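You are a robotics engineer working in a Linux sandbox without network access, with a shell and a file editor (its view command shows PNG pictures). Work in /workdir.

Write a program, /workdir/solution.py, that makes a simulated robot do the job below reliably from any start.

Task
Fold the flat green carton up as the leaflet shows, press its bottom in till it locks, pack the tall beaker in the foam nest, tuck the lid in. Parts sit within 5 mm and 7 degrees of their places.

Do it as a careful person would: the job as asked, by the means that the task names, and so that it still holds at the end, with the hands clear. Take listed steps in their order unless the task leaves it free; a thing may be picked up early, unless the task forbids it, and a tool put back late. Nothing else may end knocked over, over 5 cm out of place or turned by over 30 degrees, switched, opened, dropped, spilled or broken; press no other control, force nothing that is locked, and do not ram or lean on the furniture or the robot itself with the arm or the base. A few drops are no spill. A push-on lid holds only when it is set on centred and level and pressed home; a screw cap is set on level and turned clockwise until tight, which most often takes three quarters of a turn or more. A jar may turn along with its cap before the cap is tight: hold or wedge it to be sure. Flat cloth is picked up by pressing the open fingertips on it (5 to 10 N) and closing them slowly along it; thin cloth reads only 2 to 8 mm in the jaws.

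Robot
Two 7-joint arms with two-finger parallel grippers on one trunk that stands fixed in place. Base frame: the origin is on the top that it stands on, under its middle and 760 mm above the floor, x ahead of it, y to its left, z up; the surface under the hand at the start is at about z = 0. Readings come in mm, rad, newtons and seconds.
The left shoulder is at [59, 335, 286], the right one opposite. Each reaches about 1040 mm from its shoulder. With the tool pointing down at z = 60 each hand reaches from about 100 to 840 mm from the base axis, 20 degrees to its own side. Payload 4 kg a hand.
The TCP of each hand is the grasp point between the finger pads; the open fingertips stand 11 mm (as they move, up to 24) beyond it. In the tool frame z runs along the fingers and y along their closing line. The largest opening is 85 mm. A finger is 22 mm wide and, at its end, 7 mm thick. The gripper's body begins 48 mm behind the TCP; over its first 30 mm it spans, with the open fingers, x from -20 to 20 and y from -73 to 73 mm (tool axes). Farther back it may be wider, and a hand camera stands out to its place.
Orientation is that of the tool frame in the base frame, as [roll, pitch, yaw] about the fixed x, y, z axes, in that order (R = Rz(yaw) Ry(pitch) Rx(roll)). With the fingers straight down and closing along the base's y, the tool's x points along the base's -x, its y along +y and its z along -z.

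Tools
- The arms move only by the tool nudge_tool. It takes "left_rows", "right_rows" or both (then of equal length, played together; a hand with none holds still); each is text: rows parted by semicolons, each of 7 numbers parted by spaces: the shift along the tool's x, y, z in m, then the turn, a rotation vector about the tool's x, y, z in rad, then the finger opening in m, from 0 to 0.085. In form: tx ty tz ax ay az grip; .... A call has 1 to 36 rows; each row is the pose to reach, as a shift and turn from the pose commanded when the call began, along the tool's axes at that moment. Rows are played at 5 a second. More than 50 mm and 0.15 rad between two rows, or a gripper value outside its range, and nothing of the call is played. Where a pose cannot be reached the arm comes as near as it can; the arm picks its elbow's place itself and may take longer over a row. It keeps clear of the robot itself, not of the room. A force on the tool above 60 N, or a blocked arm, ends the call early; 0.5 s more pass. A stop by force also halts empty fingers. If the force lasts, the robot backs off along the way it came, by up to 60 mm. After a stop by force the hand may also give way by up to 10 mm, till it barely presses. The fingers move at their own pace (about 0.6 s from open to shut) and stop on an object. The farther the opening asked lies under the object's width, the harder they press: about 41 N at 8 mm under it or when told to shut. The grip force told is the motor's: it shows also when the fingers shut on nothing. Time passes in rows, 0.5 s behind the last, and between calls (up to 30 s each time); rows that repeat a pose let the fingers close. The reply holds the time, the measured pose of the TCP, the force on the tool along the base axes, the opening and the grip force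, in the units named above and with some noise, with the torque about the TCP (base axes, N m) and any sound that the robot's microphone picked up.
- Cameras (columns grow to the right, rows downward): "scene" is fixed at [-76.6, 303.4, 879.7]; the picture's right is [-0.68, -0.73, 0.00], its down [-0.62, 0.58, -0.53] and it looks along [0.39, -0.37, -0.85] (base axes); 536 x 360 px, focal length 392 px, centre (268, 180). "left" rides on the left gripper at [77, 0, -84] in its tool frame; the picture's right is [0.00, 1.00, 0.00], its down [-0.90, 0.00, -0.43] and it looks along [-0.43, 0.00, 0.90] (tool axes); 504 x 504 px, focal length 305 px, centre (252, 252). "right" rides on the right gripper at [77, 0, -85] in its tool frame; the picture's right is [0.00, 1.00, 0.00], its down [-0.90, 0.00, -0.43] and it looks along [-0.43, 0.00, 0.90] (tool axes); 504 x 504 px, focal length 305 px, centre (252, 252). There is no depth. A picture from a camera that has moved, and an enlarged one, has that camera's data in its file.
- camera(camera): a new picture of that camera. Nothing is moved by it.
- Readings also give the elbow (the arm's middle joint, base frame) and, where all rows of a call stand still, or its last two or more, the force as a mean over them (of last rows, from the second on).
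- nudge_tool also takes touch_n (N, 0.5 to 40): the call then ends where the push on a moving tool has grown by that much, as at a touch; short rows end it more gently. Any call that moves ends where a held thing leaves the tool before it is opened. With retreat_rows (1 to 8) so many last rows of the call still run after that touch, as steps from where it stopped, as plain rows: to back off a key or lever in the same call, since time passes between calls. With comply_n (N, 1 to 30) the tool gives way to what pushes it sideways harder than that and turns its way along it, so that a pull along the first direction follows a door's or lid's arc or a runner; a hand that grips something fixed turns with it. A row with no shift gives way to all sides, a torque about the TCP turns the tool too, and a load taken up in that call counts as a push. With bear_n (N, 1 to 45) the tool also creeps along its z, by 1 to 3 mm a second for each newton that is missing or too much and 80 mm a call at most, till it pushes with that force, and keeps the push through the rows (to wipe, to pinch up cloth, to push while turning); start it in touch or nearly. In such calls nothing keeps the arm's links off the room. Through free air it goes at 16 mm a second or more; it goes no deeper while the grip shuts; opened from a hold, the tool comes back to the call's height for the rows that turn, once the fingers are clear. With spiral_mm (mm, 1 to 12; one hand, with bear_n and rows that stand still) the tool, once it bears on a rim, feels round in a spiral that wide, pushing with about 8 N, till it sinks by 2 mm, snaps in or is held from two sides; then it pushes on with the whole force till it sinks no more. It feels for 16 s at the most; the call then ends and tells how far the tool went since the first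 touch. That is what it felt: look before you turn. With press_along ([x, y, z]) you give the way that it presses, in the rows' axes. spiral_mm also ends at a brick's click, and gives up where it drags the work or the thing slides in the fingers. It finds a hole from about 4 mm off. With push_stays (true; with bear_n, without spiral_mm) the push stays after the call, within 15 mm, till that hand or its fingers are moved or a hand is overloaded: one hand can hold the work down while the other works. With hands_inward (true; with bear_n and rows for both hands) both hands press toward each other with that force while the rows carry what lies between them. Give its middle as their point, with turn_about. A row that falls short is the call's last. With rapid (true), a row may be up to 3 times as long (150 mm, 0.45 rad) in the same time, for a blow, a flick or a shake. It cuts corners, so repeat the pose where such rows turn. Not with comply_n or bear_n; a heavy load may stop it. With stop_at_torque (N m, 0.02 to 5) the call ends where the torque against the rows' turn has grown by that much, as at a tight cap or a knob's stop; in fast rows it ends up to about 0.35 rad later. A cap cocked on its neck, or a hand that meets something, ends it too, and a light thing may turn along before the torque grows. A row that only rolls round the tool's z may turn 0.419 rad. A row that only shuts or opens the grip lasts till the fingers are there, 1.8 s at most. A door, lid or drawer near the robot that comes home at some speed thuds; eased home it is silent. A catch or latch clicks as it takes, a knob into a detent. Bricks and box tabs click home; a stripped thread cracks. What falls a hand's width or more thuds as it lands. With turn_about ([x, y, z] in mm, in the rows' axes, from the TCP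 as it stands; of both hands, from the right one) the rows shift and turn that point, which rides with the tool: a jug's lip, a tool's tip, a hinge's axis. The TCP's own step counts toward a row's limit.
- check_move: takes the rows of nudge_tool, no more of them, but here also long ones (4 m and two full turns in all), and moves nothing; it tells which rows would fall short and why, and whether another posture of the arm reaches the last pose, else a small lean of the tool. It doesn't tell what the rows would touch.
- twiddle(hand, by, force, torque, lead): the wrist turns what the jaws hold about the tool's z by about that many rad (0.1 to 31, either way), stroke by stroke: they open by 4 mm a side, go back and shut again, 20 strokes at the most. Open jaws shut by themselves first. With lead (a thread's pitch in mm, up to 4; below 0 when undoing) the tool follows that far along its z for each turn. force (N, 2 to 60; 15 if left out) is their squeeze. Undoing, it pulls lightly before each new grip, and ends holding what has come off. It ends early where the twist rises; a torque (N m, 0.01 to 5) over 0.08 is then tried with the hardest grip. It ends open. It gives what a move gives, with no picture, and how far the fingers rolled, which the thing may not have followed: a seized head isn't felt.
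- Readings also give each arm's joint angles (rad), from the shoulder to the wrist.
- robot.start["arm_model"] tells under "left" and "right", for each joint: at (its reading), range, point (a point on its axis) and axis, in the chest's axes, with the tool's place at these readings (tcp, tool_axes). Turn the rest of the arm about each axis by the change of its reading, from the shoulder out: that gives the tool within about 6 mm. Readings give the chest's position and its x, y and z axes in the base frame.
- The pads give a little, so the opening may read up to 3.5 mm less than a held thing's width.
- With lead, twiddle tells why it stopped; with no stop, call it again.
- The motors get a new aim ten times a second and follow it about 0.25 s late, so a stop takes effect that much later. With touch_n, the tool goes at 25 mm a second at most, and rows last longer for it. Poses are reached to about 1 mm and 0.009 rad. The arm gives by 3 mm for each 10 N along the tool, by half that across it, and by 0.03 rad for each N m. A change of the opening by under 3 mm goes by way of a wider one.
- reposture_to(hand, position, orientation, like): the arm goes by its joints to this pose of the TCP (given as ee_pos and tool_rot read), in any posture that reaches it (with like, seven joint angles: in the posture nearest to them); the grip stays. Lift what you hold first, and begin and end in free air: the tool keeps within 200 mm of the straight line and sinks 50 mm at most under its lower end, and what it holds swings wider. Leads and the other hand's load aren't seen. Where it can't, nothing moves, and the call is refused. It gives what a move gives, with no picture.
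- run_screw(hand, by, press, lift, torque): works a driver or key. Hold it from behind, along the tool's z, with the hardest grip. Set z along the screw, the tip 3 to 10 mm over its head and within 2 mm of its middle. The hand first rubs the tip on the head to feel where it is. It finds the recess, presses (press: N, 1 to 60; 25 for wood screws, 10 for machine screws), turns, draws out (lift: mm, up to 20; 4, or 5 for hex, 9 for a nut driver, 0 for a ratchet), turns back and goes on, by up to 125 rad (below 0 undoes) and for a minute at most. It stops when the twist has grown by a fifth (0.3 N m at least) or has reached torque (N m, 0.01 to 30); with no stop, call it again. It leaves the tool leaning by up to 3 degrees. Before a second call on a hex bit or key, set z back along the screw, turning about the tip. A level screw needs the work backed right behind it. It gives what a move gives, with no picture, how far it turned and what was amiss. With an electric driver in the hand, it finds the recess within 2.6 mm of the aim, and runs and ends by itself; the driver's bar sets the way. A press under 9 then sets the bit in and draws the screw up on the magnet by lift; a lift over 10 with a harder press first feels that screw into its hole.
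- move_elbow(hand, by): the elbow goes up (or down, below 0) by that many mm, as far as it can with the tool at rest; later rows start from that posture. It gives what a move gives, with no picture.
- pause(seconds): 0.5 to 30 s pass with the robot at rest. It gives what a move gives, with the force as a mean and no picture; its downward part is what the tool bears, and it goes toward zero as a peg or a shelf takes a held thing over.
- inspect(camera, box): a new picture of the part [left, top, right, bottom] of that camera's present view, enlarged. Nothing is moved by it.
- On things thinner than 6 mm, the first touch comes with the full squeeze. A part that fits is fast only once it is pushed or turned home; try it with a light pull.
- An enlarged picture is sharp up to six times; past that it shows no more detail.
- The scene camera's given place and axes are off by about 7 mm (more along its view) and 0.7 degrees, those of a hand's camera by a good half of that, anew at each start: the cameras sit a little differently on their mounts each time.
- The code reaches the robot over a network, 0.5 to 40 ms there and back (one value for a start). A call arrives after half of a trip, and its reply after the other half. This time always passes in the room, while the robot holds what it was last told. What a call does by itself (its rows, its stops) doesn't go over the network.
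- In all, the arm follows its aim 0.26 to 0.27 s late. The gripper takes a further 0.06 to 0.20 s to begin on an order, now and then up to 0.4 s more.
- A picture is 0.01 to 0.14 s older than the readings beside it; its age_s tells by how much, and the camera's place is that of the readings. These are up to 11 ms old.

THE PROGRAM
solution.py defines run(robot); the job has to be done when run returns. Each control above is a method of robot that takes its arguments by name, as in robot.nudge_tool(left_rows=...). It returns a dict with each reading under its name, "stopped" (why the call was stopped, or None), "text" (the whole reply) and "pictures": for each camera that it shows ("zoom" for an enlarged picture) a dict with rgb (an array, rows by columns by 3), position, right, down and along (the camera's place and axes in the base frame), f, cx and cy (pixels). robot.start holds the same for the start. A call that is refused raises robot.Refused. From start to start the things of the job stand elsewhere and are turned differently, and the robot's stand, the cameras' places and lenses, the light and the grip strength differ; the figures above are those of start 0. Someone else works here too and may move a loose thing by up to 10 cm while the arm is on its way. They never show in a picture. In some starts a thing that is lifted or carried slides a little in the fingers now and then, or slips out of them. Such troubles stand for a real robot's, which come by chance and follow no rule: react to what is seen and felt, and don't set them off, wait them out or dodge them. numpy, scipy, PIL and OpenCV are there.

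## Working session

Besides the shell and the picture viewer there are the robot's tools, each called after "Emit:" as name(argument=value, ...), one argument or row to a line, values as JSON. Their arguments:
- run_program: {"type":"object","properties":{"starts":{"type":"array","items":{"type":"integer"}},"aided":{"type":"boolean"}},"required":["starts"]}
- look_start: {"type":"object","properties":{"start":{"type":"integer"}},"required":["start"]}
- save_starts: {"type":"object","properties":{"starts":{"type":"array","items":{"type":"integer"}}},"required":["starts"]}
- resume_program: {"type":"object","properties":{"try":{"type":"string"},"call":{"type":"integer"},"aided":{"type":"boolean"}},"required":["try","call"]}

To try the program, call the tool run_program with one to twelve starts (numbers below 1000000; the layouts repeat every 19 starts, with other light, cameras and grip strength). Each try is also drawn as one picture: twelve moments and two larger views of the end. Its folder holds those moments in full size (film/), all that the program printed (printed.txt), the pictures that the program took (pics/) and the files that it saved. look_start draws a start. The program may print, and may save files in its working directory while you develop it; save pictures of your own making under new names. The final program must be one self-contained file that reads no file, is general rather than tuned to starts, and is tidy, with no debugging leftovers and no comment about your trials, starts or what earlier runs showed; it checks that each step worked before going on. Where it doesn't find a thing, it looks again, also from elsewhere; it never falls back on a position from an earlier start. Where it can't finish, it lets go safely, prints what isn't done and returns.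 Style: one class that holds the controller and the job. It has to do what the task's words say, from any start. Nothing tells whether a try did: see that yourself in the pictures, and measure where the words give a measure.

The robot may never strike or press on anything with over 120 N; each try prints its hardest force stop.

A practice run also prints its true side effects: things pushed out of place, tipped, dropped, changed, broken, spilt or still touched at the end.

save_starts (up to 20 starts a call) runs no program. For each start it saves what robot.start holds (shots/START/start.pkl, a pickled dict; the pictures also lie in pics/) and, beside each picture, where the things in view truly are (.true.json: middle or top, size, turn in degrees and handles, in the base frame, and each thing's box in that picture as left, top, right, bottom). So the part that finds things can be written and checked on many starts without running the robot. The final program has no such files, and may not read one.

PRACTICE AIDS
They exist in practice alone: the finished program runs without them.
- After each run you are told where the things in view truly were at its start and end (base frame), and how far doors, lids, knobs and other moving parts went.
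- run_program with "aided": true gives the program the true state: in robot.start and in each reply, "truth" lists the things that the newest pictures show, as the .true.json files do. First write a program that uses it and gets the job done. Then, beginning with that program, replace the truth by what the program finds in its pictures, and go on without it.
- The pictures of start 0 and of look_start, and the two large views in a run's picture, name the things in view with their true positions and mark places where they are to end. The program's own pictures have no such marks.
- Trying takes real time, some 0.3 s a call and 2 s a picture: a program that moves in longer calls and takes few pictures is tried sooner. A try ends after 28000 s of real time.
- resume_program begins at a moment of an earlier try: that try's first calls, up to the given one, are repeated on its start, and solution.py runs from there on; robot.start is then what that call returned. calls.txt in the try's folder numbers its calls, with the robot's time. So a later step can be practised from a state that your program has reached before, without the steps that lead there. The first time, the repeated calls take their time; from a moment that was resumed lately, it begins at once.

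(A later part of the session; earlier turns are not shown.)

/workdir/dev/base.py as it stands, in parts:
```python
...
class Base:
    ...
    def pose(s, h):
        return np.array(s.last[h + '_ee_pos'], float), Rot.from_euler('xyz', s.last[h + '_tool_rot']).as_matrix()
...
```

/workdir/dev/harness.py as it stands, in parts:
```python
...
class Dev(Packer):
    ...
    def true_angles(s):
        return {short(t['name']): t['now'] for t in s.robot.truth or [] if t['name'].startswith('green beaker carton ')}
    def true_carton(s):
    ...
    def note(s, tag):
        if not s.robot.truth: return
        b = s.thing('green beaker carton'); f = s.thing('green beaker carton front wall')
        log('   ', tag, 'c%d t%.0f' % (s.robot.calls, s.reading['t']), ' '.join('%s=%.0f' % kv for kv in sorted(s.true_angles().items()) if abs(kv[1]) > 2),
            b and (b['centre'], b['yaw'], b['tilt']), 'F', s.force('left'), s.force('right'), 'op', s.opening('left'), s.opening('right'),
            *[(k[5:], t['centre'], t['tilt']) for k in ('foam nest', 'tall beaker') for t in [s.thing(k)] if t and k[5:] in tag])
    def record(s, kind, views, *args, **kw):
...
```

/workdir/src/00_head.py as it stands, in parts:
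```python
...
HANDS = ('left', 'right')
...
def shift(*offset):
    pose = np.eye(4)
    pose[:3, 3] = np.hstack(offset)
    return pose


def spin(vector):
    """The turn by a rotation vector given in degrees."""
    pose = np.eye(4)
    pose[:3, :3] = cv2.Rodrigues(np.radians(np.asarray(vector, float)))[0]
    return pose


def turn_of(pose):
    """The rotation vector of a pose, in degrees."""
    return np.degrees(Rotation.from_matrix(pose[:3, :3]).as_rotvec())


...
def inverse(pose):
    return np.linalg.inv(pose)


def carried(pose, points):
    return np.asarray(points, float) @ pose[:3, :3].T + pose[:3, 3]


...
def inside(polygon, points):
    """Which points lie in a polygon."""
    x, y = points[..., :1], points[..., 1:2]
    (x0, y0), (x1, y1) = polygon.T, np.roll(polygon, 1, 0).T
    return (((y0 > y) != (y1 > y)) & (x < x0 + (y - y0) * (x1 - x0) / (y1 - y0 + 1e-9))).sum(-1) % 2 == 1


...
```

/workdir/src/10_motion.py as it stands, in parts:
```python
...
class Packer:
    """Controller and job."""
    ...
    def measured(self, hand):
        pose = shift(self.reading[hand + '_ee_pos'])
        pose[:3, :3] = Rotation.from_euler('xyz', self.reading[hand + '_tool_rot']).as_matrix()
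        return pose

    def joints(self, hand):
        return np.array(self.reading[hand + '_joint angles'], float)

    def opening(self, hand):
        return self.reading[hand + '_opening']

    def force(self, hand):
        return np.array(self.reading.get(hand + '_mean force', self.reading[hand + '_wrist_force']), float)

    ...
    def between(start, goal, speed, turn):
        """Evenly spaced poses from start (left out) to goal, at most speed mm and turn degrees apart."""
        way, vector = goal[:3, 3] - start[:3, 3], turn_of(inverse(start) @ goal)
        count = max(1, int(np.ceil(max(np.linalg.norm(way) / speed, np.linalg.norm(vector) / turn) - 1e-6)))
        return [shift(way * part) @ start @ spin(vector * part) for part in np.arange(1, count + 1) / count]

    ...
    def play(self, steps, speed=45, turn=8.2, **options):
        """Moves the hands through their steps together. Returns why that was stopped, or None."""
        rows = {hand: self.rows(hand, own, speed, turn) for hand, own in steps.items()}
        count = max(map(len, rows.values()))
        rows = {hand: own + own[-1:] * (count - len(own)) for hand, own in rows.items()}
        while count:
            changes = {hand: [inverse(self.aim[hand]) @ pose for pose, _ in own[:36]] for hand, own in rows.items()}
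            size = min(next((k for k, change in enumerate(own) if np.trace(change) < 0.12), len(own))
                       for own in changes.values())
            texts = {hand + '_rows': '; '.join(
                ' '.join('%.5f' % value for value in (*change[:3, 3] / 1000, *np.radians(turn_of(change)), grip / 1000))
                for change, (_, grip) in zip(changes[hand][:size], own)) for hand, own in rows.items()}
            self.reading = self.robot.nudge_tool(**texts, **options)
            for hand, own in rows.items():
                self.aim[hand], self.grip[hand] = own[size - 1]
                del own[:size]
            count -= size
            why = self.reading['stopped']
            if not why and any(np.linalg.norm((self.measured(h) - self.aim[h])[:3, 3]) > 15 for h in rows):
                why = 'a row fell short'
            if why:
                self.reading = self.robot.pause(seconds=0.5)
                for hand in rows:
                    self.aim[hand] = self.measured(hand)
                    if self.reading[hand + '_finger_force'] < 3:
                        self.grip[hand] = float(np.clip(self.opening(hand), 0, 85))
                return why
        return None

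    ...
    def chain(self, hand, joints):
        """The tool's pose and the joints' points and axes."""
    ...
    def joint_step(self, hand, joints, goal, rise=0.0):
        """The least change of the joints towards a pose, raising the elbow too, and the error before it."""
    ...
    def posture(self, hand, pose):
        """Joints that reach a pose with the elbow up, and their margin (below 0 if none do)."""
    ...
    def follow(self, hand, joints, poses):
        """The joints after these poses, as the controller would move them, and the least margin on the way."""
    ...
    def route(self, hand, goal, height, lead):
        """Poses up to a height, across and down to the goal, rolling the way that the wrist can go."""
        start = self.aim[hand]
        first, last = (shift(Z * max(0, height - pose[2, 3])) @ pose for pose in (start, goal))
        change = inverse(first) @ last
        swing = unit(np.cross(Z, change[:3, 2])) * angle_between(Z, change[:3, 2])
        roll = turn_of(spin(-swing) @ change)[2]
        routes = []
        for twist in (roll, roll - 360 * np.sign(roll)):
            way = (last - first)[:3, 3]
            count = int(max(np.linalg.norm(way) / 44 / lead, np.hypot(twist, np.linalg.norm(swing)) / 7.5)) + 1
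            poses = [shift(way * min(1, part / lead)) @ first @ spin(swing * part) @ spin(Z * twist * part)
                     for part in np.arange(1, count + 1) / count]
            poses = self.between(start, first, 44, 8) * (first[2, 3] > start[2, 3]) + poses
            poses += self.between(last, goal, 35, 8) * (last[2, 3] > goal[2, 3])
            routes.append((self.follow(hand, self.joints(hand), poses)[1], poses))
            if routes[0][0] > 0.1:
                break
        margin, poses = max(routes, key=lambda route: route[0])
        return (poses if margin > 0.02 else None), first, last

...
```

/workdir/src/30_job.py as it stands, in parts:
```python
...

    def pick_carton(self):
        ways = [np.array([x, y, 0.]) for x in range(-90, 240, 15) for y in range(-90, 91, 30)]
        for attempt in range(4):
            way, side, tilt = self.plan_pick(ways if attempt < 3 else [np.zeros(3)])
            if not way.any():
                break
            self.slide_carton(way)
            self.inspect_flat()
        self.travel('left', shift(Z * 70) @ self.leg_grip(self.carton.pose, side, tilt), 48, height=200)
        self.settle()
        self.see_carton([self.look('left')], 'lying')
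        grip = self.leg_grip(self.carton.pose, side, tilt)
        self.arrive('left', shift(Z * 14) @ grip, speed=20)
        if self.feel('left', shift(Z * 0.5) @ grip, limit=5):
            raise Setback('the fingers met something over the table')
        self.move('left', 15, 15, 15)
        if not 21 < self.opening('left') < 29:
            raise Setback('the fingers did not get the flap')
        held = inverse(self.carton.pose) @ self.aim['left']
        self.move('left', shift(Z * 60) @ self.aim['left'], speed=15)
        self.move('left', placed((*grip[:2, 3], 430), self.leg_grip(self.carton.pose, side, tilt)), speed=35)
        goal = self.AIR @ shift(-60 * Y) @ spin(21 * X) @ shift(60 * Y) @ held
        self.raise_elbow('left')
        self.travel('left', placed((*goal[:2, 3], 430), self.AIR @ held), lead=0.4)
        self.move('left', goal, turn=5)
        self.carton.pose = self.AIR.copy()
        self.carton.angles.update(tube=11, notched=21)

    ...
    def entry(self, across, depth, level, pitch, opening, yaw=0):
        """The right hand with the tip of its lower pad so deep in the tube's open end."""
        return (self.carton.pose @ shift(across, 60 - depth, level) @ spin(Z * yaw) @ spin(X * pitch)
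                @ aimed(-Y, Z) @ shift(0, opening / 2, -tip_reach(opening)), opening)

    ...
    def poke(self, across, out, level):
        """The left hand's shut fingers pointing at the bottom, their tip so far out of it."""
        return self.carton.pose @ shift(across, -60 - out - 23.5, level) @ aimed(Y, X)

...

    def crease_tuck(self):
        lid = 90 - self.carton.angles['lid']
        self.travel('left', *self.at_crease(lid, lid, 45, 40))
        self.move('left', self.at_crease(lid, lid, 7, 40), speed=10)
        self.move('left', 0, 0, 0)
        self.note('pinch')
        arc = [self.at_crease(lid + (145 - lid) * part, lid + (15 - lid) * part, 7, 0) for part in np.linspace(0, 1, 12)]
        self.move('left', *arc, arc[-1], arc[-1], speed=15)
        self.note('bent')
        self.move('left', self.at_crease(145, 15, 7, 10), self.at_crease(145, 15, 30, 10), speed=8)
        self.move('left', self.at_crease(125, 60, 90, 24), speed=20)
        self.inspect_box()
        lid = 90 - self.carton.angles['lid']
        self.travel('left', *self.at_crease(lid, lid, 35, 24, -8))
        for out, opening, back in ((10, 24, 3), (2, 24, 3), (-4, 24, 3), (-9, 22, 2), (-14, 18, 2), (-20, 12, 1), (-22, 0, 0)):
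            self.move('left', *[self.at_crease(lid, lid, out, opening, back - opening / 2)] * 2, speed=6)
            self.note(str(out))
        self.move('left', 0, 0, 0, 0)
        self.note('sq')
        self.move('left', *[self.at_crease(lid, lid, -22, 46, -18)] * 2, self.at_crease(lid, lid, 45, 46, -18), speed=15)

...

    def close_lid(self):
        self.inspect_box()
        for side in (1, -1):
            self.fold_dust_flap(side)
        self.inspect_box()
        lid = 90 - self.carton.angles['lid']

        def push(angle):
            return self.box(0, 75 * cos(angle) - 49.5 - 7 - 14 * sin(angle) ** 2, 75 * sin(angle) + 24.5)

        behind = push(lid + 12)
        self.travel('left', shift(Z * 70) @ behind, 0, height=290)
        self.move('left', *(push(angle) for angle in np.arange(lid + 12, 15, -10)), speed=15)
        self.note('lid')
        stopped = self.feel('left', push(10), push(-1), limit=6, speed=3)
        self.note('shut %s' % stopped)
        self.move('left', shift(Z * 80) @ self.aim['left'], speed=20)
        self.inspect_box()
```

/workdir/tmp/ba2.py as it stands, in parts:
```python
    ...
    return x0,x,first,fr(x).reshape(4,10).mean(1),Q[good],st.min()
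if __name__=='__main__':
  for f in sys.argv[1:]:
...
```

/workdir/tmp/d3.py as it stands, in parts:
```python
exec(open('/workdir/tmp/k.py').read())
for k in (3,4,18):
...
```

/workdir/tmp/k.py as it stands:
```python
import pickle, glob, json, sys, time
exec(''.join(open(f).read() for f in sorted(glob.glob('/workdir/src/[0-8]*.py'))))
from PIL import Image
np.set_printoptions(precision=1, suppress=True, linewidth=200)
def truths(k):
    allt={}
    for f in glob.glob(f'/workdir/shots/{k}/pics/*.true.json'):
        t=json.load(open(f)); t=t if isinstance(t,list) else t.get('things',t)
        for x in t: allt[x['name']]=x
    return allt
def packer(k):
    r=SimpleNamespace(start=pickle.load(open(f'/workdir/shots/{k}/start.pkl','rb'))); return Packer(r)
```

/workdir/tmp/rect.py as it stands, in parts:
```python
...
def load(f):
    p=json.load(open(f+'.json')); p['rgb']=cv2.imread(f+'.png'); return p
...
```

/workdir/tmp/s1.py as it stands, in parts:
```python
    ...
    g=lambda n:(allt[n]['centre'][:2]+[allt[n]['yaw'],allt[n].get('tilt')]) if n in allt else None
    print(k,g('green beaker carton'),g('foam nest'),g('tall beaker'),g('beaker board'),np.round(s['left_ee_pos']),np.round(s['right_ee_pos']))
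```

```bash
cd /workdir && python3 - <<'EOF'
s=open('/workdir/src/10_motion.py').read()
s=s.replace("""            poses = self.between(start, first, 44, 8) * (first[2, 3] > start[2, 3]) + poses
            poses += self.between(last, goal, 35, 8) * (last[2, 3] > goal[2, 3])
""","""            poses = rise + poses + descent
""")
s=s.replace("""        routes = []
        for twist""","""        rise = self.between(start, first, 44, 8) if start[2, 3] < height else []
        descent = self.between(last, goal, 35, 8) if goal[2, 3] < height else []
        routes = []
        for twist""")
open('/workdir/src/10_motion.py','w').write(s)
EOF
cat > tmp/mock.py <<'EOF'
# kinematic dry run of the job on the saved layouts
exec(open('/workdir/tmp/k.py').read())
import traceback
class Mock:
    class Refused(Exception): pass
    def __init__(s,k):
        s.start=pickle.load(open(f'/workdir/shots/{k}/start.pkl','rb')); s.k=Packer(SimpleNamespace(start=s.start))
        s.q={h:s.k.joints(h) for h in HANDS}; s.pose=dict(s.k.aim); s.g={h:85. for h in HANDS}; s.t=0; s.msgs=[]; s.step=''; s.n=0; s.op=dict(s.g)
    def reply(s,stopped=None):
        r=dict(t=s.t,stopped=stopped,text=''); s.n+=1
        for h in HANDS:
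            r.update({h+'_ee_pos':s.pose[h][:3,3].tolist(),h+'_tool_rot':Rotation.from_matrix(s.pose[h][:3,:3]).as_euler('xyz').tolist(),h+'_wrist_force':[0,0,0],h+'_opening':s.op[h],h+'_finger_force':0,h+'_joint angles':s.q[h].tolist()})
        return r
    def say(s,m):
        m=s.step+':'+m
        if not any(x[:len(s.step)+8]==m[:len(s.step)+8] for x in s.msgs): s.msgs.append(m)
    def nudge_tool(s,**kw):
        for h in HANDS:
            if h+'_rows' not in kw: continue
            R=np.array([[float(x) for x in r.split()] for r in kw[h+'_rows'].split(';')]); assert len(R)<=36
            P=[s.pose[h]@shift(r[:3]*1000)@spin(np.degrees(r[3:6])) for r in R]
            for a,b in zip([s.pose[h]]+P,P):
                assert np.linalg.norm((a-b)[:3,3])<50 and np.linalg.norm(turn_of(inverse(a)@b))<8.59
                s.q[h],m=s.k.follow(h,s.q[h],[b])
                if m<0.0: s.say(f'{h[0]}limit {m:.2f} {b[:3,3].round()} {s.q[h].round(2).tolist()}')
                pts=s.k.chain(h,s.q[h])[1]
                if pts[:,1].max()>520: s.say(f'{h[0]}window {pts[:,1].max():.0f}')
            s.pose[h]=P[-1]; g=R[-1,6]*1000; assert 0<=R[:,6].min() and R[:,6].max()<=.085
            if abs(g-s.g[h])>.1: s.op[h]={(48,15):26,(42,8):16,(80,48):56}.get((round(s.g[h]),round(g)),g)
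            s.g[h]=g
        s.t+=len(R)*.2+.5
        return s.reply('force' if kw.get('touch_n')==4 and s.step=='pick_carton' else None)
    def pause(s,seconds): s.t+=seconds; return s.reply()
    def move_elbow(s,hand,by):
        for _ in range(40): s.q[hand]=s.q[hand]+s.k.joint_step(hand,s.q[hand],s.pose[hand],rise=.4)[0]
        s.t+=2; return s.reply()
    def reposture_to(s,hand,position,orientation,like):
        s.say(f'{hand[0]}REPOSTURE {np.round(position)}'); s.pose[hand]=shift(position); s.pose[hand][:3,:3]=Rotation.from_euler('xyz',orientation).as_matrix(); s.q[hand]=np.array(like); s.t+=14; return s.reply()
class Dry(Packer):
    def look(s,h): s.looks+=1; return SimpleNamespace(hand=h)
    def balance(s,v): pass
    def calibrate(s,v): pass
    def develop(s,v): return v
    def free_table(s,v):
        T=s.TABLE; yb=s.T.get('beaker board',{'centre':[0,s.nest[1,3]-20]})['centre'][1]
        f=(T[...,0]<555)&(T[...,1]>yb+65)&(T[...,1]<yb+430)|inside(s.FOOTPRINT*1.04,carried(inverse(s.carton.pose),T)[...,:2])
        return cv2.distanceTransform(np.uint8(f),cv2.DIST_L2,5)*5
    def find_things(s,v):
        T=s.T; t=T.get('green beaker carton',dict(centre=[210,190,0],yaw=0))
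        s.carton=SimpleNamespace(pose=shift(t['centre'])@spin(Z*t['yaw'])@shift(96.8,0,8),angles=dict(tube=4,notched=0,hook1=0,hook2=0,tongue=0,dust1=0,dust2=0,lid=0,tuck=0))
        n=T.get('foam nest',dict(centre=[200,-50,32],yaw=10)); s.nest=shift(n['centre'])@spin(Z*n['yaw'])
        b=T.get('tall beaker',dict(centre=[350,-50,54],tilt=0)); s.beaker=shift(b['centre'])@spin(Y*b['tilt'])
        if b['tilt']>20 and not hasattr(s,'right_beaker'): s.beaker=shift(340,-100,54)
    def see_carton(s,v,mode,**k):
        if s.robot.step=='crease_tuck' or s.robot.step=='close_lid': s.carton.angles.update(lid=-28,tuck=70)
    def see_nest(s,*a,**k): pass
    def see_beaker(s,*a,**k): pass
    def plan_pick(s,w):
        o=Packer.plan_pick(s,w); s.robot.msgs.append('plan%s,%d,%d'%(o[0][:2],o[1],o[2])); return o
if __name__=='__main__':
  for k in (map(int,sys.argv[1:]) if sys.argv[1:] else range(19)):
    r=Mock(k); p=Dry(r); p.T=truths(k); p.looks=0
    try:
        for name in p.STEPS: r.step=name; getattr(p,name)()
    except Setback as e: r.msgs.append(r.step+' SETBACK '+str(e))
    print(k,round(r.t),r.n,p.looks,' | '.join(r.msgs))
EOF
time python3 tmp/mock.py
```

```text
0 290 157 26 survey:rlimit -0.02 [487. -70. 342.] [0.26, 0.85, -0.7, 0.65, 0.27, 2.07, 1.21] | plan[0. 0.],1,-8 | pick_carton:lREPOSTURE [430.  99. 430.] | open_tube:rlimit -0.08 [ 420. -136.  519.] [-0.21, 0.12, -0.13, 1.37, -0.81, 1.68, 3.13] | stand_box:lwindow 521 | stand_box:rlimit -1.07 [349. -31. 396.] [-0.23, 0.29, -0.24, 2.27, -1.47, 1.43, 4.12] | pack_nest:llimit -0.05 [385. 134. 296.] [0.49, 0.06, 0.04, 1.86, -0.14, 1.04, -3.11] | pack_nest:lREPOSTURE [232. -80. 300.]
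1 345 175 27 survey:lwindow 543 | survey:llimit -0.09 [395. 387. 355.] [0.29, 0.06, 0.5, 1.65, -0.03, 1.44, -3.15] | survey:rlimit -0.03 [487. -70. 342.] [0.53, 0.77, 0.23, 0.67, -0.3, 2.07, 1.53] | plan[ 45. -30.],1,-22 | pick_carton:llimit -3.85 [277. 270. 342.] [0.68, -0.38, 0.18, 2.05, 0.17, 1.28, -6.91] | pick_carton:lREPOSTURE [295. 288. 200.] | plan[0. 0.],1,-22 | open_tube:rREPOSTURE [ 420. -129.  534.] | open_tube:rlimit -0.13 [ 420. -136.  519.] [0.33, 0.11, 0.5, 1.39, -0.88, 1.74, 3.19] | fold_bottom:llimit -0.00 [318.  95. 324.] [-0.18, 0.59, 0.14, 2.45, -1.28, 1.67, 3.05] | stand_box:lwindow 521 | stand_box:rlimit -1.08 [349. -26. 396.] [0.31, 0.28, 0.39, 2.29, -1.51, 1.61, 4.13] | stand_box:rREPOSTURE [ 380. -400.  420.] | crease_tuck:lwindow 524 | close_lid:llimit -0.04 [351. 207. 284.] [0.5, -0.08, 0.21, 2.03, -0.13, 1.02, -3.09] | close_lid:lREPOSTURE [385. 216. 328.]
2 306 162 26 survey:rlimit -0.01 [487. -70. 342.] [0.31, 0.81, -0.5, 0.65, 0.14, 2.05, 1.28] | plan[0. 0.],1,0 | pick_carton:llimit -0.30 [409.  70.  77.] [0.59, 0.61, -0.07, 1.86, 0.06, 0.67, 3.35] | pick_carton:lREPOSTURE [430. 102. 430.] | open_tube:rlimit -0.10 [ 420. -136.  519.] [-0.03, 0.11, 0.08, 1.38, -0.83, 1.7, 3.15] | stand_box:lwindow 521 | stand_box:rlimit -1.07 [349. -35. 396.] [-0.06, 0.28, -0.01, 2.28, -1.47, 1.51, 4.13] | pack_nest:llimit -0.06 [385.  69. 300.] [0.64, 0.13, 0.05, 1.77, -0.13, 1.04, -3.11] | pack_nest:lREPOSTURE [ 221. -126.  300.] | crease_tuck:lREPOSTURE [385. -76. 300.] | crease_tuck:llimit -0.01 [385. -76. 300.] [1.06, 0.89, 0.08, 0.62, 0.22, 2.05, -0.93]
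3 301 159 26 survey:llimit -0.02 [506. 270. 335.] [-0.2, 0.8, -0.83, 0.85, 0.37, 2.06, 1.38] | survey:rlimit -0.01 [487. -70. 342.] [0.31, 0.81, -0.47, 0.65, 0.12, 2.05, 1.29] | plan[0. 0.],1,0 | pick_carton:lREPOSTURE [430. 102. 430.] | open_tube:rlimit -0.10 [ 420. -136.  519.] [-0.01, 0.11, 0.1, 1.38, -0.84, 1.71, 3.15] | stand_box:lwindow 521 | stand_box:rlimit -1.07 [349. -33. 396.] [-0.04, 0.28, 0.01, 2.28, -1.48, 1.51, 4.13] | pack_nest:llimit -0.14 [385. 104. 296.] [0.56, 0.09, 0.04, 1.83, -0.12, 1.03, -3.19] | pack_nest:lREPOSTURE [252. -55. 300.]
4 295 157 26 survey:rlimit -0.01 [487. -70. 342.] [0.33, 0.8, -0.41, 0.66, 0.08, 2.05, 1.31] | plan[0. 0.],1,-22 | pick_carton:lREPOSTURE [430.  94. 430.] | open_tube:rlimit -0.11 [ 420. -136.  519.] [0.05, 0.11, 0.16, 1.38, -0.84, 1.71, 3.16] | fold_bottom:llimit -0.00 [318.  95. 324.] [-0.19, 0.59, 0.14, 2.45, -1.28, 1.68, 3.05] | stand_box:lwindow 521 | stand_box:rlimit -1.08 [349. -33. 396.] [0.02, 0.28, 0.07, 2.28, -1.48, 1.53, 4.13]
5 323 168 27 survey:lwindow 535 | survey:llimit -0.12 [381. 384. 365.] [0.16, 0.02, 0.34, 1.65, -0.01, 1.47, -3.18] | survey:rlimit -0.04 [487. -70. 342.] [0.55, 0.77, 0.28, 0.67, -0.33, 2.08, 1.54] | plan[195. -60.],1,-8 | pick_carton:llimit -3.76 [277. 270. 342.] [0.49, -0.36, 0.07, 2.04, 0.12, 1.27, -6.82] | pick_carton:lREPOSTURE [236. 295. 200.] | plan[0. 0.],1,-8 | open_tube:rREPOSTURE [ 420. -129.  534.] | open_tube:rlimit -0.13 [ 420. -136.  519.] [0.33, 0.11, 0.49, 1.39, -0.88, 1.74, 3.19] | stand_box:lwindow 521 | stand_box:rlimit -1.08 [349. -23. 396.] [0.31, 0.28, 0.39, 2.29, -1.52, 1.61, 4.13] | stand_box:rREPOSTURE [ 380. -400.  420.] | close_lid:llimit -0.01 [348. 248. 279.] [0.02, -0.09, -0.11, 2.06, -0.17, 1.03, -3.06] | close_lid:lREPOSTURE [385. 258. 328.]
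6 312 162 26 survey:llimit -0.03 [404. 379. 346.] [0.55, 0.09, 0.78, 1.66, -0.06, 1.42, -3.08] | survey:rlimit -0.03 [487. -70. 342.] [0.53, 0.77, 0.24, 0.67, -0.31, 2.07, 1.53] | plan[0. 0.],1,-22 | pick_carton:llimit -4.02 [277. 270. 342.] [1.0, -0.41, 0.35, 2.05, 0.28, 1.32, -7.08] | pick_carton:lREPOSTURE [236. 319. 200.] | open_tube:rREPOSTURE [ 420. -129.  534.] | open_tube:rlimit -0.13 [ 420. -136.  519.] [0.33, 0.11, 0.49, 1.39, -0.88, 1.75, 3.19] | stand_box:lwindow 521 | stand_box:rlimit -1.08 [349. -25. 396.] [0.31, 0.28, 0.39, 2.29, -1.52, 1.61, 4.13] | stand_box:rREPOSTURE [ 380. -400.  420.]
7 332 171 27 survey:llimit -0.11 [380. 372. 339.] [0.4, 0.02, 0.55, 1.74, -0.01, 1.38, -3.16] | survey:rlimit -0.03 [487. -70. 342.] [0.53, 0.77, 0.24, 0.67, -0.3, 2.07, 1.53] | plan[ 45. -30.],1,-22 | pick_carton:llimit -3.89 [277. 270. 342.] [0.75, -0.38, 0.22, 2.05, 0.2, 1.29, -6.95] | pick_carton:lREPOSTURE [302. 287. 200.] | plan[0. 0.],1,-22 | open_tube:rREPOSTURE [ 420. -129.  534.] | open_tube:rlimit -0.13 [ 420. -136.  519.] [0.33, 0.11, 0.5, 1.39, -0.88, 1.74, 3.19] | fold_bottom:llimit -0.00 [318.  95. 324.] [-0.18, 0.59, 0.14, 2.45, -1.28, 1.68, 3.05] | stand_box:lwindow 521 | stand_box:rlimit -1.08 [349. -21. 396.] [0.32, 0.28, 0.39, 2.29, -1.53, 1.6, 4.13] | stand_box:rREPOSTURE [ 380. -400.  420.] | crease_tuck:lwindow 523
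8 307 166 27 survey:llimit -0.10 [381. 372. 329.] [0.55, 0.03, 0.71, 1.77, -0.02, 1.35, -3.15] | survey:rlimit -0.04 [487. -70. 342.] [0.55, 0.77, 0.3, 0.67, -0.34, 2.08, 1.55] | plan[-60.   0.],1,0 | pick_carton:llimit -3.98 [277. 270. 342.] [0.93, -0.4, 0.32, 2.05, 0.25, 1.31, -7.04] | pick_carton:lREPOSTURE [413. 408. 200.] | plan[0. 0.],1,0 | open_tube:rlimit -0.02 [ 420. -136.  519.] [2.18, -0.16, 2.15, 1.4, -0.69, 1.62, 3.07] | fold_bottom:lwindow 523 | stand_box:lwindow 521 | stand_box:rlimit -1.03 [349. -21. 396.] [2.25, -0.48, 2.04, 2.31, -1.39, 1.04, 4.09] | stand_box:rREPOSTURE [ 380. -400.  420.] | crease_tuck:lwindow 552
9 308 163 26 survey:rlimit -0.02 [487. -70. 342.] [0.27, 0.84, -0.66, 0.65, 0.24, 2.06, 1.23] | plan[0. 0.],1,0 | pick_carton:lREPOSTURE [430. 102. 430.] | open_tube:rlimit -0.08 [ 420. -136.  519.] [-0.17, 0.12, -0.09, 1.37, -0.81, 1.69, 3.14] | stand_box:lwindow 521 | stand_box:rlimit -1.07 [349. -35. 396.] [-0.2, 0.29, -0.18, 2.27, -1.46, 1.45, 4.12] | pack_nest:llimit -0.06 [385.  69. 300.] [0.64, 0.13, 0.05, 1.77, -0.13, 1.04, -3.11] | pack_nest:lREPOSTURE [ 195. -200.  300.] | crease_tuck:lREPOSTURE [385. -76. 300.] | crease_tuck:llimit -0.01 [385. -76. 300.] [1.06, 0.89, 0.09, 0.61, 0.22, 2.05, -0.93]
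10 307 163 27 survey:rlimit -0.01 [487. -70. 342.] [0.31, 0.81, -0.47, 0.65, 0.12, 2.05, 1.29] | plan[195. -30.],1,-8 | plan[0. 0.],1,-8 | pick_carton:lREPOSTURE [305. 206. 200.] | open_tube:rlimit -0.10 [ 420. -136.  519.] [-0.0, 0.11, 0.1, 1.38, -0.84, 1.71, 3.15] | stand_box:lwindow 521 | stand_box:rlimit -1.07 [349. -31. 396.] [-0.03, 0.28, 0.01, 2.28, -1.48, 1.51, 4.13]
11 305 161 26 survey:llimit -0.14 [368. 369. 342.] [1.0, -0.05, 1.1, 1.77, 0.05, 1.39, -3.19] | survey:rlimit -0.04 [487. -70. 342.] [0.54, 0.77, 0.27, 0.67, -0.32, 2.08, 1.54] | plan[0. 0.],1,0 | pick_carton:llimit -2.43 [277. 270. 342.] [1.76, 0.79, 2.62, 2.06, -0.54, 1.66, -5.48] | pick_carton:lREPOSTURE [374. 349. 200.] | open_tube:rREPOSTURE [ 420. -129.  534.] | open_tube:rlimit -0.13 [ 420. -136.  519.] [0.33, 0.11, 0.49, 1.39, -0.88, 1.74, 3.19] | fold_bottom:lwindow 521 | stand_box:lwindow 521 | stand_box:rlimit -1.08 [349. -24. 396.] [0.31, 0.28, 0.39, 2.29, -1.52, 1.61, 4.13] | stand_box:rREPOSTURE [ 380. -400.  420.]
12 275 154 26 survey:rlimit -0.03 [487. -70. 342.] [0.23, 0.87, -0.81, 0.65, 0.34, 2.07, 1.17] | plan[0. 0.],1,0 | open_tube:rlimit -0.07 [ 420. -136.  519.] [-0.3, 0.12, -0.25, 1.37, -0.79, 1.67, 3.12] | stand_box:lwindow 521 | stand_box:rlimit -1.06 [349. -31. 396.] [-0.33, 0.3, -0.35, 2.27, -1.47, 1.39, 4.12] | pack_nest:llimit -0.05 [385. 128. 296.] [0.68, 0.06, 0.23, 1.86, -0.15, 1.04, -3.11] | pack_nest:lREPOSTURE [194. -13. 300.]
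13 312 163 26 survey:llimit -0.05 [404. 321. 364.] [1.26, 0.21, 1.52, 1.63, -0.21, 1.5, -3.1] | survey:rlimit -0.03 [487. -70. 342.] [0.5, 0.77, 0.15, 0.67, -0.25, 2.07, 1.5] | plan[0. 0.],1,-15 | pick_carton:llimit -2.09 [277. 270. 342.] [1.42, 0.96, 2.7, 2.06, -0.6, 1.9, -5.15] | pick_carton:lREPOSTURE [241. 132. 200.] | open_tube:rREPOSTURE [ 420. -129.  534.] | open_tube:rlimit -0.13 [ 420. -136.  519.] [0.33, 0.11, 0.49, 1.39, -0.88, 1.74, 3.19] | stand_box:lwindow 521 | stand_box:rlimit -1.08 [349. -23. 396.] [0.31, 0.28, 0.39, 2.29, -1.52, 1.61, 4.13] | stand_box:rREPOSTURE [ 380. -400.  420.] | close_lid:llimit -0.04 [348. 254. 279.] [0.35, -0.1, 0.21, 2.07, -0.13, 1.02, -3.09] | close_lid:lREPOSTURE [385. 264. 328.]
14 165 83 16 survey:lwindow 525 | survey:llimit -0.13 [384. 379. 354.] [0.31, 0.03, 0.48, 1.68, -0.01, 1.43, -3.18] | survey:rlimit -0.04 [487. -70. 342.] [0.55, 0.77, 0.3, 0.67, -0.34, 2.08, 1.55] | plan[0. 0.],1,0 | pick_carton:llimit -3.85 [277. 270. 342.] [0.67, -0.37, 0.17, 2.05, 0.17, 1.28, -6.9] | pick_carton:lREPOSTURE [366. 281. 200.] | open_tube:rlimit -0.02 [ 420. -136.  519.] [2.18, -0.16, 2.15, 1.4, -0.69, 1.62, 3.07] | stand_box:lwindow 521 | stand_box:rlimit -1.03 [349. -21. 396.] [2.25, -0.48, 2.04, 2.31, -1.39, 1.04, 4.09] | stand_box:rREPOSTURE [ 380. -400.  420.] | pack_nest SETBACK the left arm finds no way to reach there
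15 301 160 26 survey:llimit -0.19 [410. 313. 345.] [0.97, 0.13, 1.07, 1.66, -0.11, 1.42, -3.24] | survey:rlimit -0.04 [487. -70. 342.] [0.55, 0.77, 0.28, 0.67, -0.33, 2.08, 1.54] | plan[0. 0.],1,15 | pick_carton:llimit -2.27 [277. 270. 342.] [1.6, 0.87, 2.65, 2.06, -0.58, 1.77, -5.32] | pick_carton:lREPOSTURE [324. 374. 200.] | open_tube:rREPOSTURE [ 420. -129.  534.] | open_tube:rlimit -0.13 [ 420. -136.  519.] [0.33, 0.11, 0.49, 1.39, -0.88, 1.74, 3.19] | fold_bottom:lwindow 549 | stand_box:lwindow 571 | stand_box:rlimit -1.08 [349. -24. 396.] [0.31, 0.28, 0.39, 2.29, -1.52, 1.61, 4.13] | stand_box:rREPOSTURE [ 380. -400.  420.] | crease_tuck:lwindow 531
16 302 159 26 survey:llimit -0.02 [506. 270. 335.] [-0.19, 0.8, -0.82, 0.85, 0.37, 2.06, 1.39] | survey:rlimit -0.01 [487. -70. 342.] [0.33, 0.8, -0.42, 0.65, 0.09, 2.05, 1.31] | plan[0. 0.],1,0 | pick_carton:lREPOSTURE [430. 102. 430.] | open_tube:rlimit -0.10 [ 420. -136.  519.] [0.04, 0.11, 0.15, 1.38, -0.84, 1.71, 3.16] | stand_box:lwindow 521 | stand_box:rlimit -1.07 [349. -32. 396.] [0.01, 0.28, 0.06, 2.28, -1.48, 1.52, 4.13] | pack_nest:llimit -0.09 [385. 122. 296.] [0.51, 0.07, 0.03, 1.85, -0.13, 1.03, -3.14] | pack_nest:lREPOSTURE [ 165. -119.  300.]
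17 333 171 27 survey:llimit -0.05 [400. 380. 353.] [0.16, 0.07, 0.34, 1.64, -0.02, 1.43, -3.1] | survey:rlimit -0.03 [487. -70. 342.] [0.54, 0.77, 0.26, 0.67, -0.32, 2.08, 1.54] | plan[45.  0.],1,-8 | pick_carton:llimit -3.77 [277. 270. 342.] [0.52, -0.36, 0.09, 2.04, 0.12, 1.27, -6.83] | pick_carton:lREPOSTURE [301. 403. 200.] | plan[0. 0.],1,-8 | open_tube:rREPOSTURE [ 420. -129.  534.] | open_tube:rlimit -0.13 [ 420. -136.  519.] [0.33, 0.11, 0.49, 1.39, -0.88, 1.74, 3.19] | stand_box:lwindow 521 | stand_box:rlimit -1.08 [349. -21. 396.] [0.32, 0.28, 0.39, 2.29, -1.53, 1.6, 4.13] | stand_box:rREPOSTURE [ 380. -400.  420.] | pack_beaker:lREPOSTURE [319.  87. 300.]
18 311 167 27 survey:rlimit -0.01 [487. -70. 342.] [0.33, 0.8, -0.42, 0.66, 0.09, 2.05, 1.31] | plan[-75. -60.],1,0 | pick_carton:llimit -0.19 [421. 188.  41.] [-2.7, -0.62, -2.97, 2.05, -0.21, 0.49, -3.25] | pick_carton:lREPOSTURE [459. 133. 290.] | plan[0. 0.],1,0 | open_tube:rlimit -0.10 [ 420. -136.  519.] [0.04, 0.11, 0.15, 1.38, -0.84, 1.71, 3.16] | stand_box:lwindow 521 | stand_box:rlimit -1.07 [349. -32. 396.] [0.01, 0.27, 0.06, 2.28, -1.49, 1.52, 4.13] | close_lid:llimit -0.13 [355. 124. 289.] [0.79, 0.01, 0.27, 1.94, -0.12, 1.0, -3.18] | close_lid:lREPOSTURE [385. 132. 328.]
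real	0m43.679s
user	0m43.632s
sys	0m0.101s
```

```bash
cd /workdir && grep -h " r \[" runs/017_start0/printed.txt runs/011_start0/printed.txt | cut -c1-170 | head -4; cat > tmp/d4.py <<'EOF'
exec(open('/workdir/tmp/k.py').read())
p=packer(0)
for air in (shift(390,-20,400)@spin(Z*180),shift(390,-20,400)@spin(Z*190)):
  p.carton=SimpleNamespace(pose=air)
  for a in ((-30,-60,100,50,60,0),(-30,-60,100,45,60,20),(-30,-60,90,38,60,0),(-30,-70,40,22,60,0),(41,60,0,0,5,0)):
    q,m=p.posture('right',p.entry(*a)[0]); print(a,q.round(2).tolist(),round(m,2))
  for a in ((0,130,0),(72,78,-76),(-72,78,-76),(0,85,-118),(72,-25,-76),(0,-25,-20)):
    q,m=p.posture('left',p.poke(*a)); print(a,q.round(2).tolist(),round(m,2))
EOF
python3 tmp/d4.py
```

```text
 r [263.  170.   83.9] F [ 0.  -0.7 -1. ] op 0.9 32.9 q [0.66, 1.04, -1.01, 1.42, -2.3, -1.18, -1.76]
 r [ 353.  -250.2  380.6] F [ 0.5  0.4 -0.2] op 85.1 0.0 q [-0.9, 0.57, -1.91, 1.62, -2.6, -1.71, -0.99]
 r [ 353.  -250.2  380.6] F [0.6 0.  0.2] op 85.1 0.1 q [-0.9, 0.57, -1.91, 1.62, -2.61, -1.71, -0.99]
 r [ 392.7 -231.7  339.2] F [-0.8 -0.6 -0.2] op 30.4 0.0 q [-0.78, 0.68, -0.3, 2.03, -1.01, 1.66, -2.06]
(-30, -60, 100, 50, 60, 0) [0.39, 0.12, 0.47, 1.24, -0.77, 1.78, 3.05] 0.0
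(-30, -60, 100, 45, 60, 20) [0.16, 0.3, 0.29, 1.07, -0.88, 2.04, -2.97] 0.01
(-30, -60, 90, 38, 60, 0) [0.25, 0.12, 0.46, 1.43, -0.95, 1.76, -3.05] 0.01
(-30, -70, 40, 22, 60, 0) [-0.01, 0.2, 0.37, 1.74, -1.14, 1.78, -2.66] 0.26
(41, 60, 0, 0, 5, 0) [0.05, 0.35, 0.16, 2.32, -1.5, 1.67, -2.05] 0.21
(0, 130, 0) [-0.52, 0.48, -0.04, 2.06, -1.16, 1.82, 2.59] 0.22
(72, 78, -76) [-0.44, 0.59, -0.0, 2.39, -1.13, 1.64, 3.0] 0.06
(-72, 78, -76) [-0.29, 0.71, 0.01, 1.95, -1.31, 1.71, 2.69] 0.33
(0, 85, -118) [-0.36, 0.76, 0.01, 2.18, -1.21, 1.65, 2.96] 0.1
(72, -25, -76) [-0.07, 0.58, 0.0, 2.47, -1.5, 1.58, 3.06] -0.0
(0, -25, -20) [-0.08, 0.47, -0.03, 2.21, -1.52, 1.58, 2.68] 0.32
(-30, -60, 100, 50, 60, 0) [0.25, 0.26, 0.34, 1.07, -0.82, 1.91, -3.13] -0.08
(-30, -60, 100, 45, 60, 20) [0.12, 0.45, 0.19, 0.83, -0.9, 2.16, -2.96] -0.12
(-30, -60, 90, 38, 60, 0) [0.12, 0.27, 0.31, 1.24, -0.98, 1.89, -2.99] 0.07
(-30, -70, 40, 22, 60, 0) [-0.09, 0.35, 0.21, 1.52, -1.12, 1.88, -2.67] 0.16
(41, 60, 0, 0, 5, 0) [0.01, 0.44, 0.12, 2.14, -1.37, 1.76, -2.12] 0.29
(0, 130, 0) [-0.67, 0.36, -0.08, 2.31, -1.18, 1.73, 2.7] 0.22
(72, 78, -76) [-0.52, 0.58, 0.01, 2.65, -1.22, 1.54, -3.06] -0.12
(-72, 78, -76) [-0.38, 0.64, 0.0, 2.21, -1.37, 1.63, 2.85] 0.21
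(0, 85, -118) [-0.45, 0.74, 0.01, 2.43, -1.29, 1.57, -3.11] -0.06
(72, -25, -76) [0.01, 0.59, 0.02, 2.68, -1.74, 1.6, -3.02] -0.15
(0, -25, -20) [-0.06, 0.39, -0.02, 2.41, -1.69, 1.52, 2.8] 0.12
```

```bash
cd /workdir && cat > tmp/d4.py <<'EOF'
exec(open('/workdir/tmp/k.py').read())
p=packer(0)
for x,y,z,yaw in ((390,-20,400,180),(415,-30,420,180),(415,-60,420,180),(415,-30,420,172),(415,-60,420,172),(415,-30,440,180),(430,-40,430,175)):
  p.carton=SimpleNamespace(pose=shift(x,y,z)@spin(Z*yaw))
  print(x,y,z,yaw,[round(p.posture('right',p.entry(*a)[0])[1],2) for a in ((-30,-70,100,26,70,0),(-30,-70,30,18,70,0),(41,60,0,0,5,0))],
   [round(p.posture('left',p.poke(*a))[1],2) for a in ((0,130,0),(72,78,-76),(72,32,-76),(0,85,-118),(40,-25,-76),(0,-25,-20))])
EOF
python3 tmp/d4.py | sed 's/np.float64//g'
```

```text
390 -20 400 180 [(0.15), (0.25), (0.21)] [(0.22), (0.06), (0.02), (0.1), (0.08), (0.32)]
415 -30 420 180 [(0.08), (0.22), (0.32)] [(0.22), (0.18), (0.16), (0.2), (0.22), (0.42)]
415 -60 420 180 [(0.09), (0.16), (0.29)] [(0.27), (0.16), (0.15), (0.19), (0.22), (0.42)]
415 -30 420 172 [(0.04), (0.31), (0.18)] [(0.13), (0.29), (0.27), (0.29), (0.32), (0.39)]
415 -60 420 172 [(0.09), (0.24), (0.19)] [(0.18), (0.29), (0.27), (0.32), (0.33), (0.43)]
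415 -30 440 180 [(0.02), (0.19), (0.33)] [(0.2), (0.22), (0.18), (0.26), (0.26), (0.44)]
430 -40 430 175 [(0.04), (0.24), (0.29)] [(0.17), (0.31), (0.29), (0.32), (0.35), (0.43)]
```

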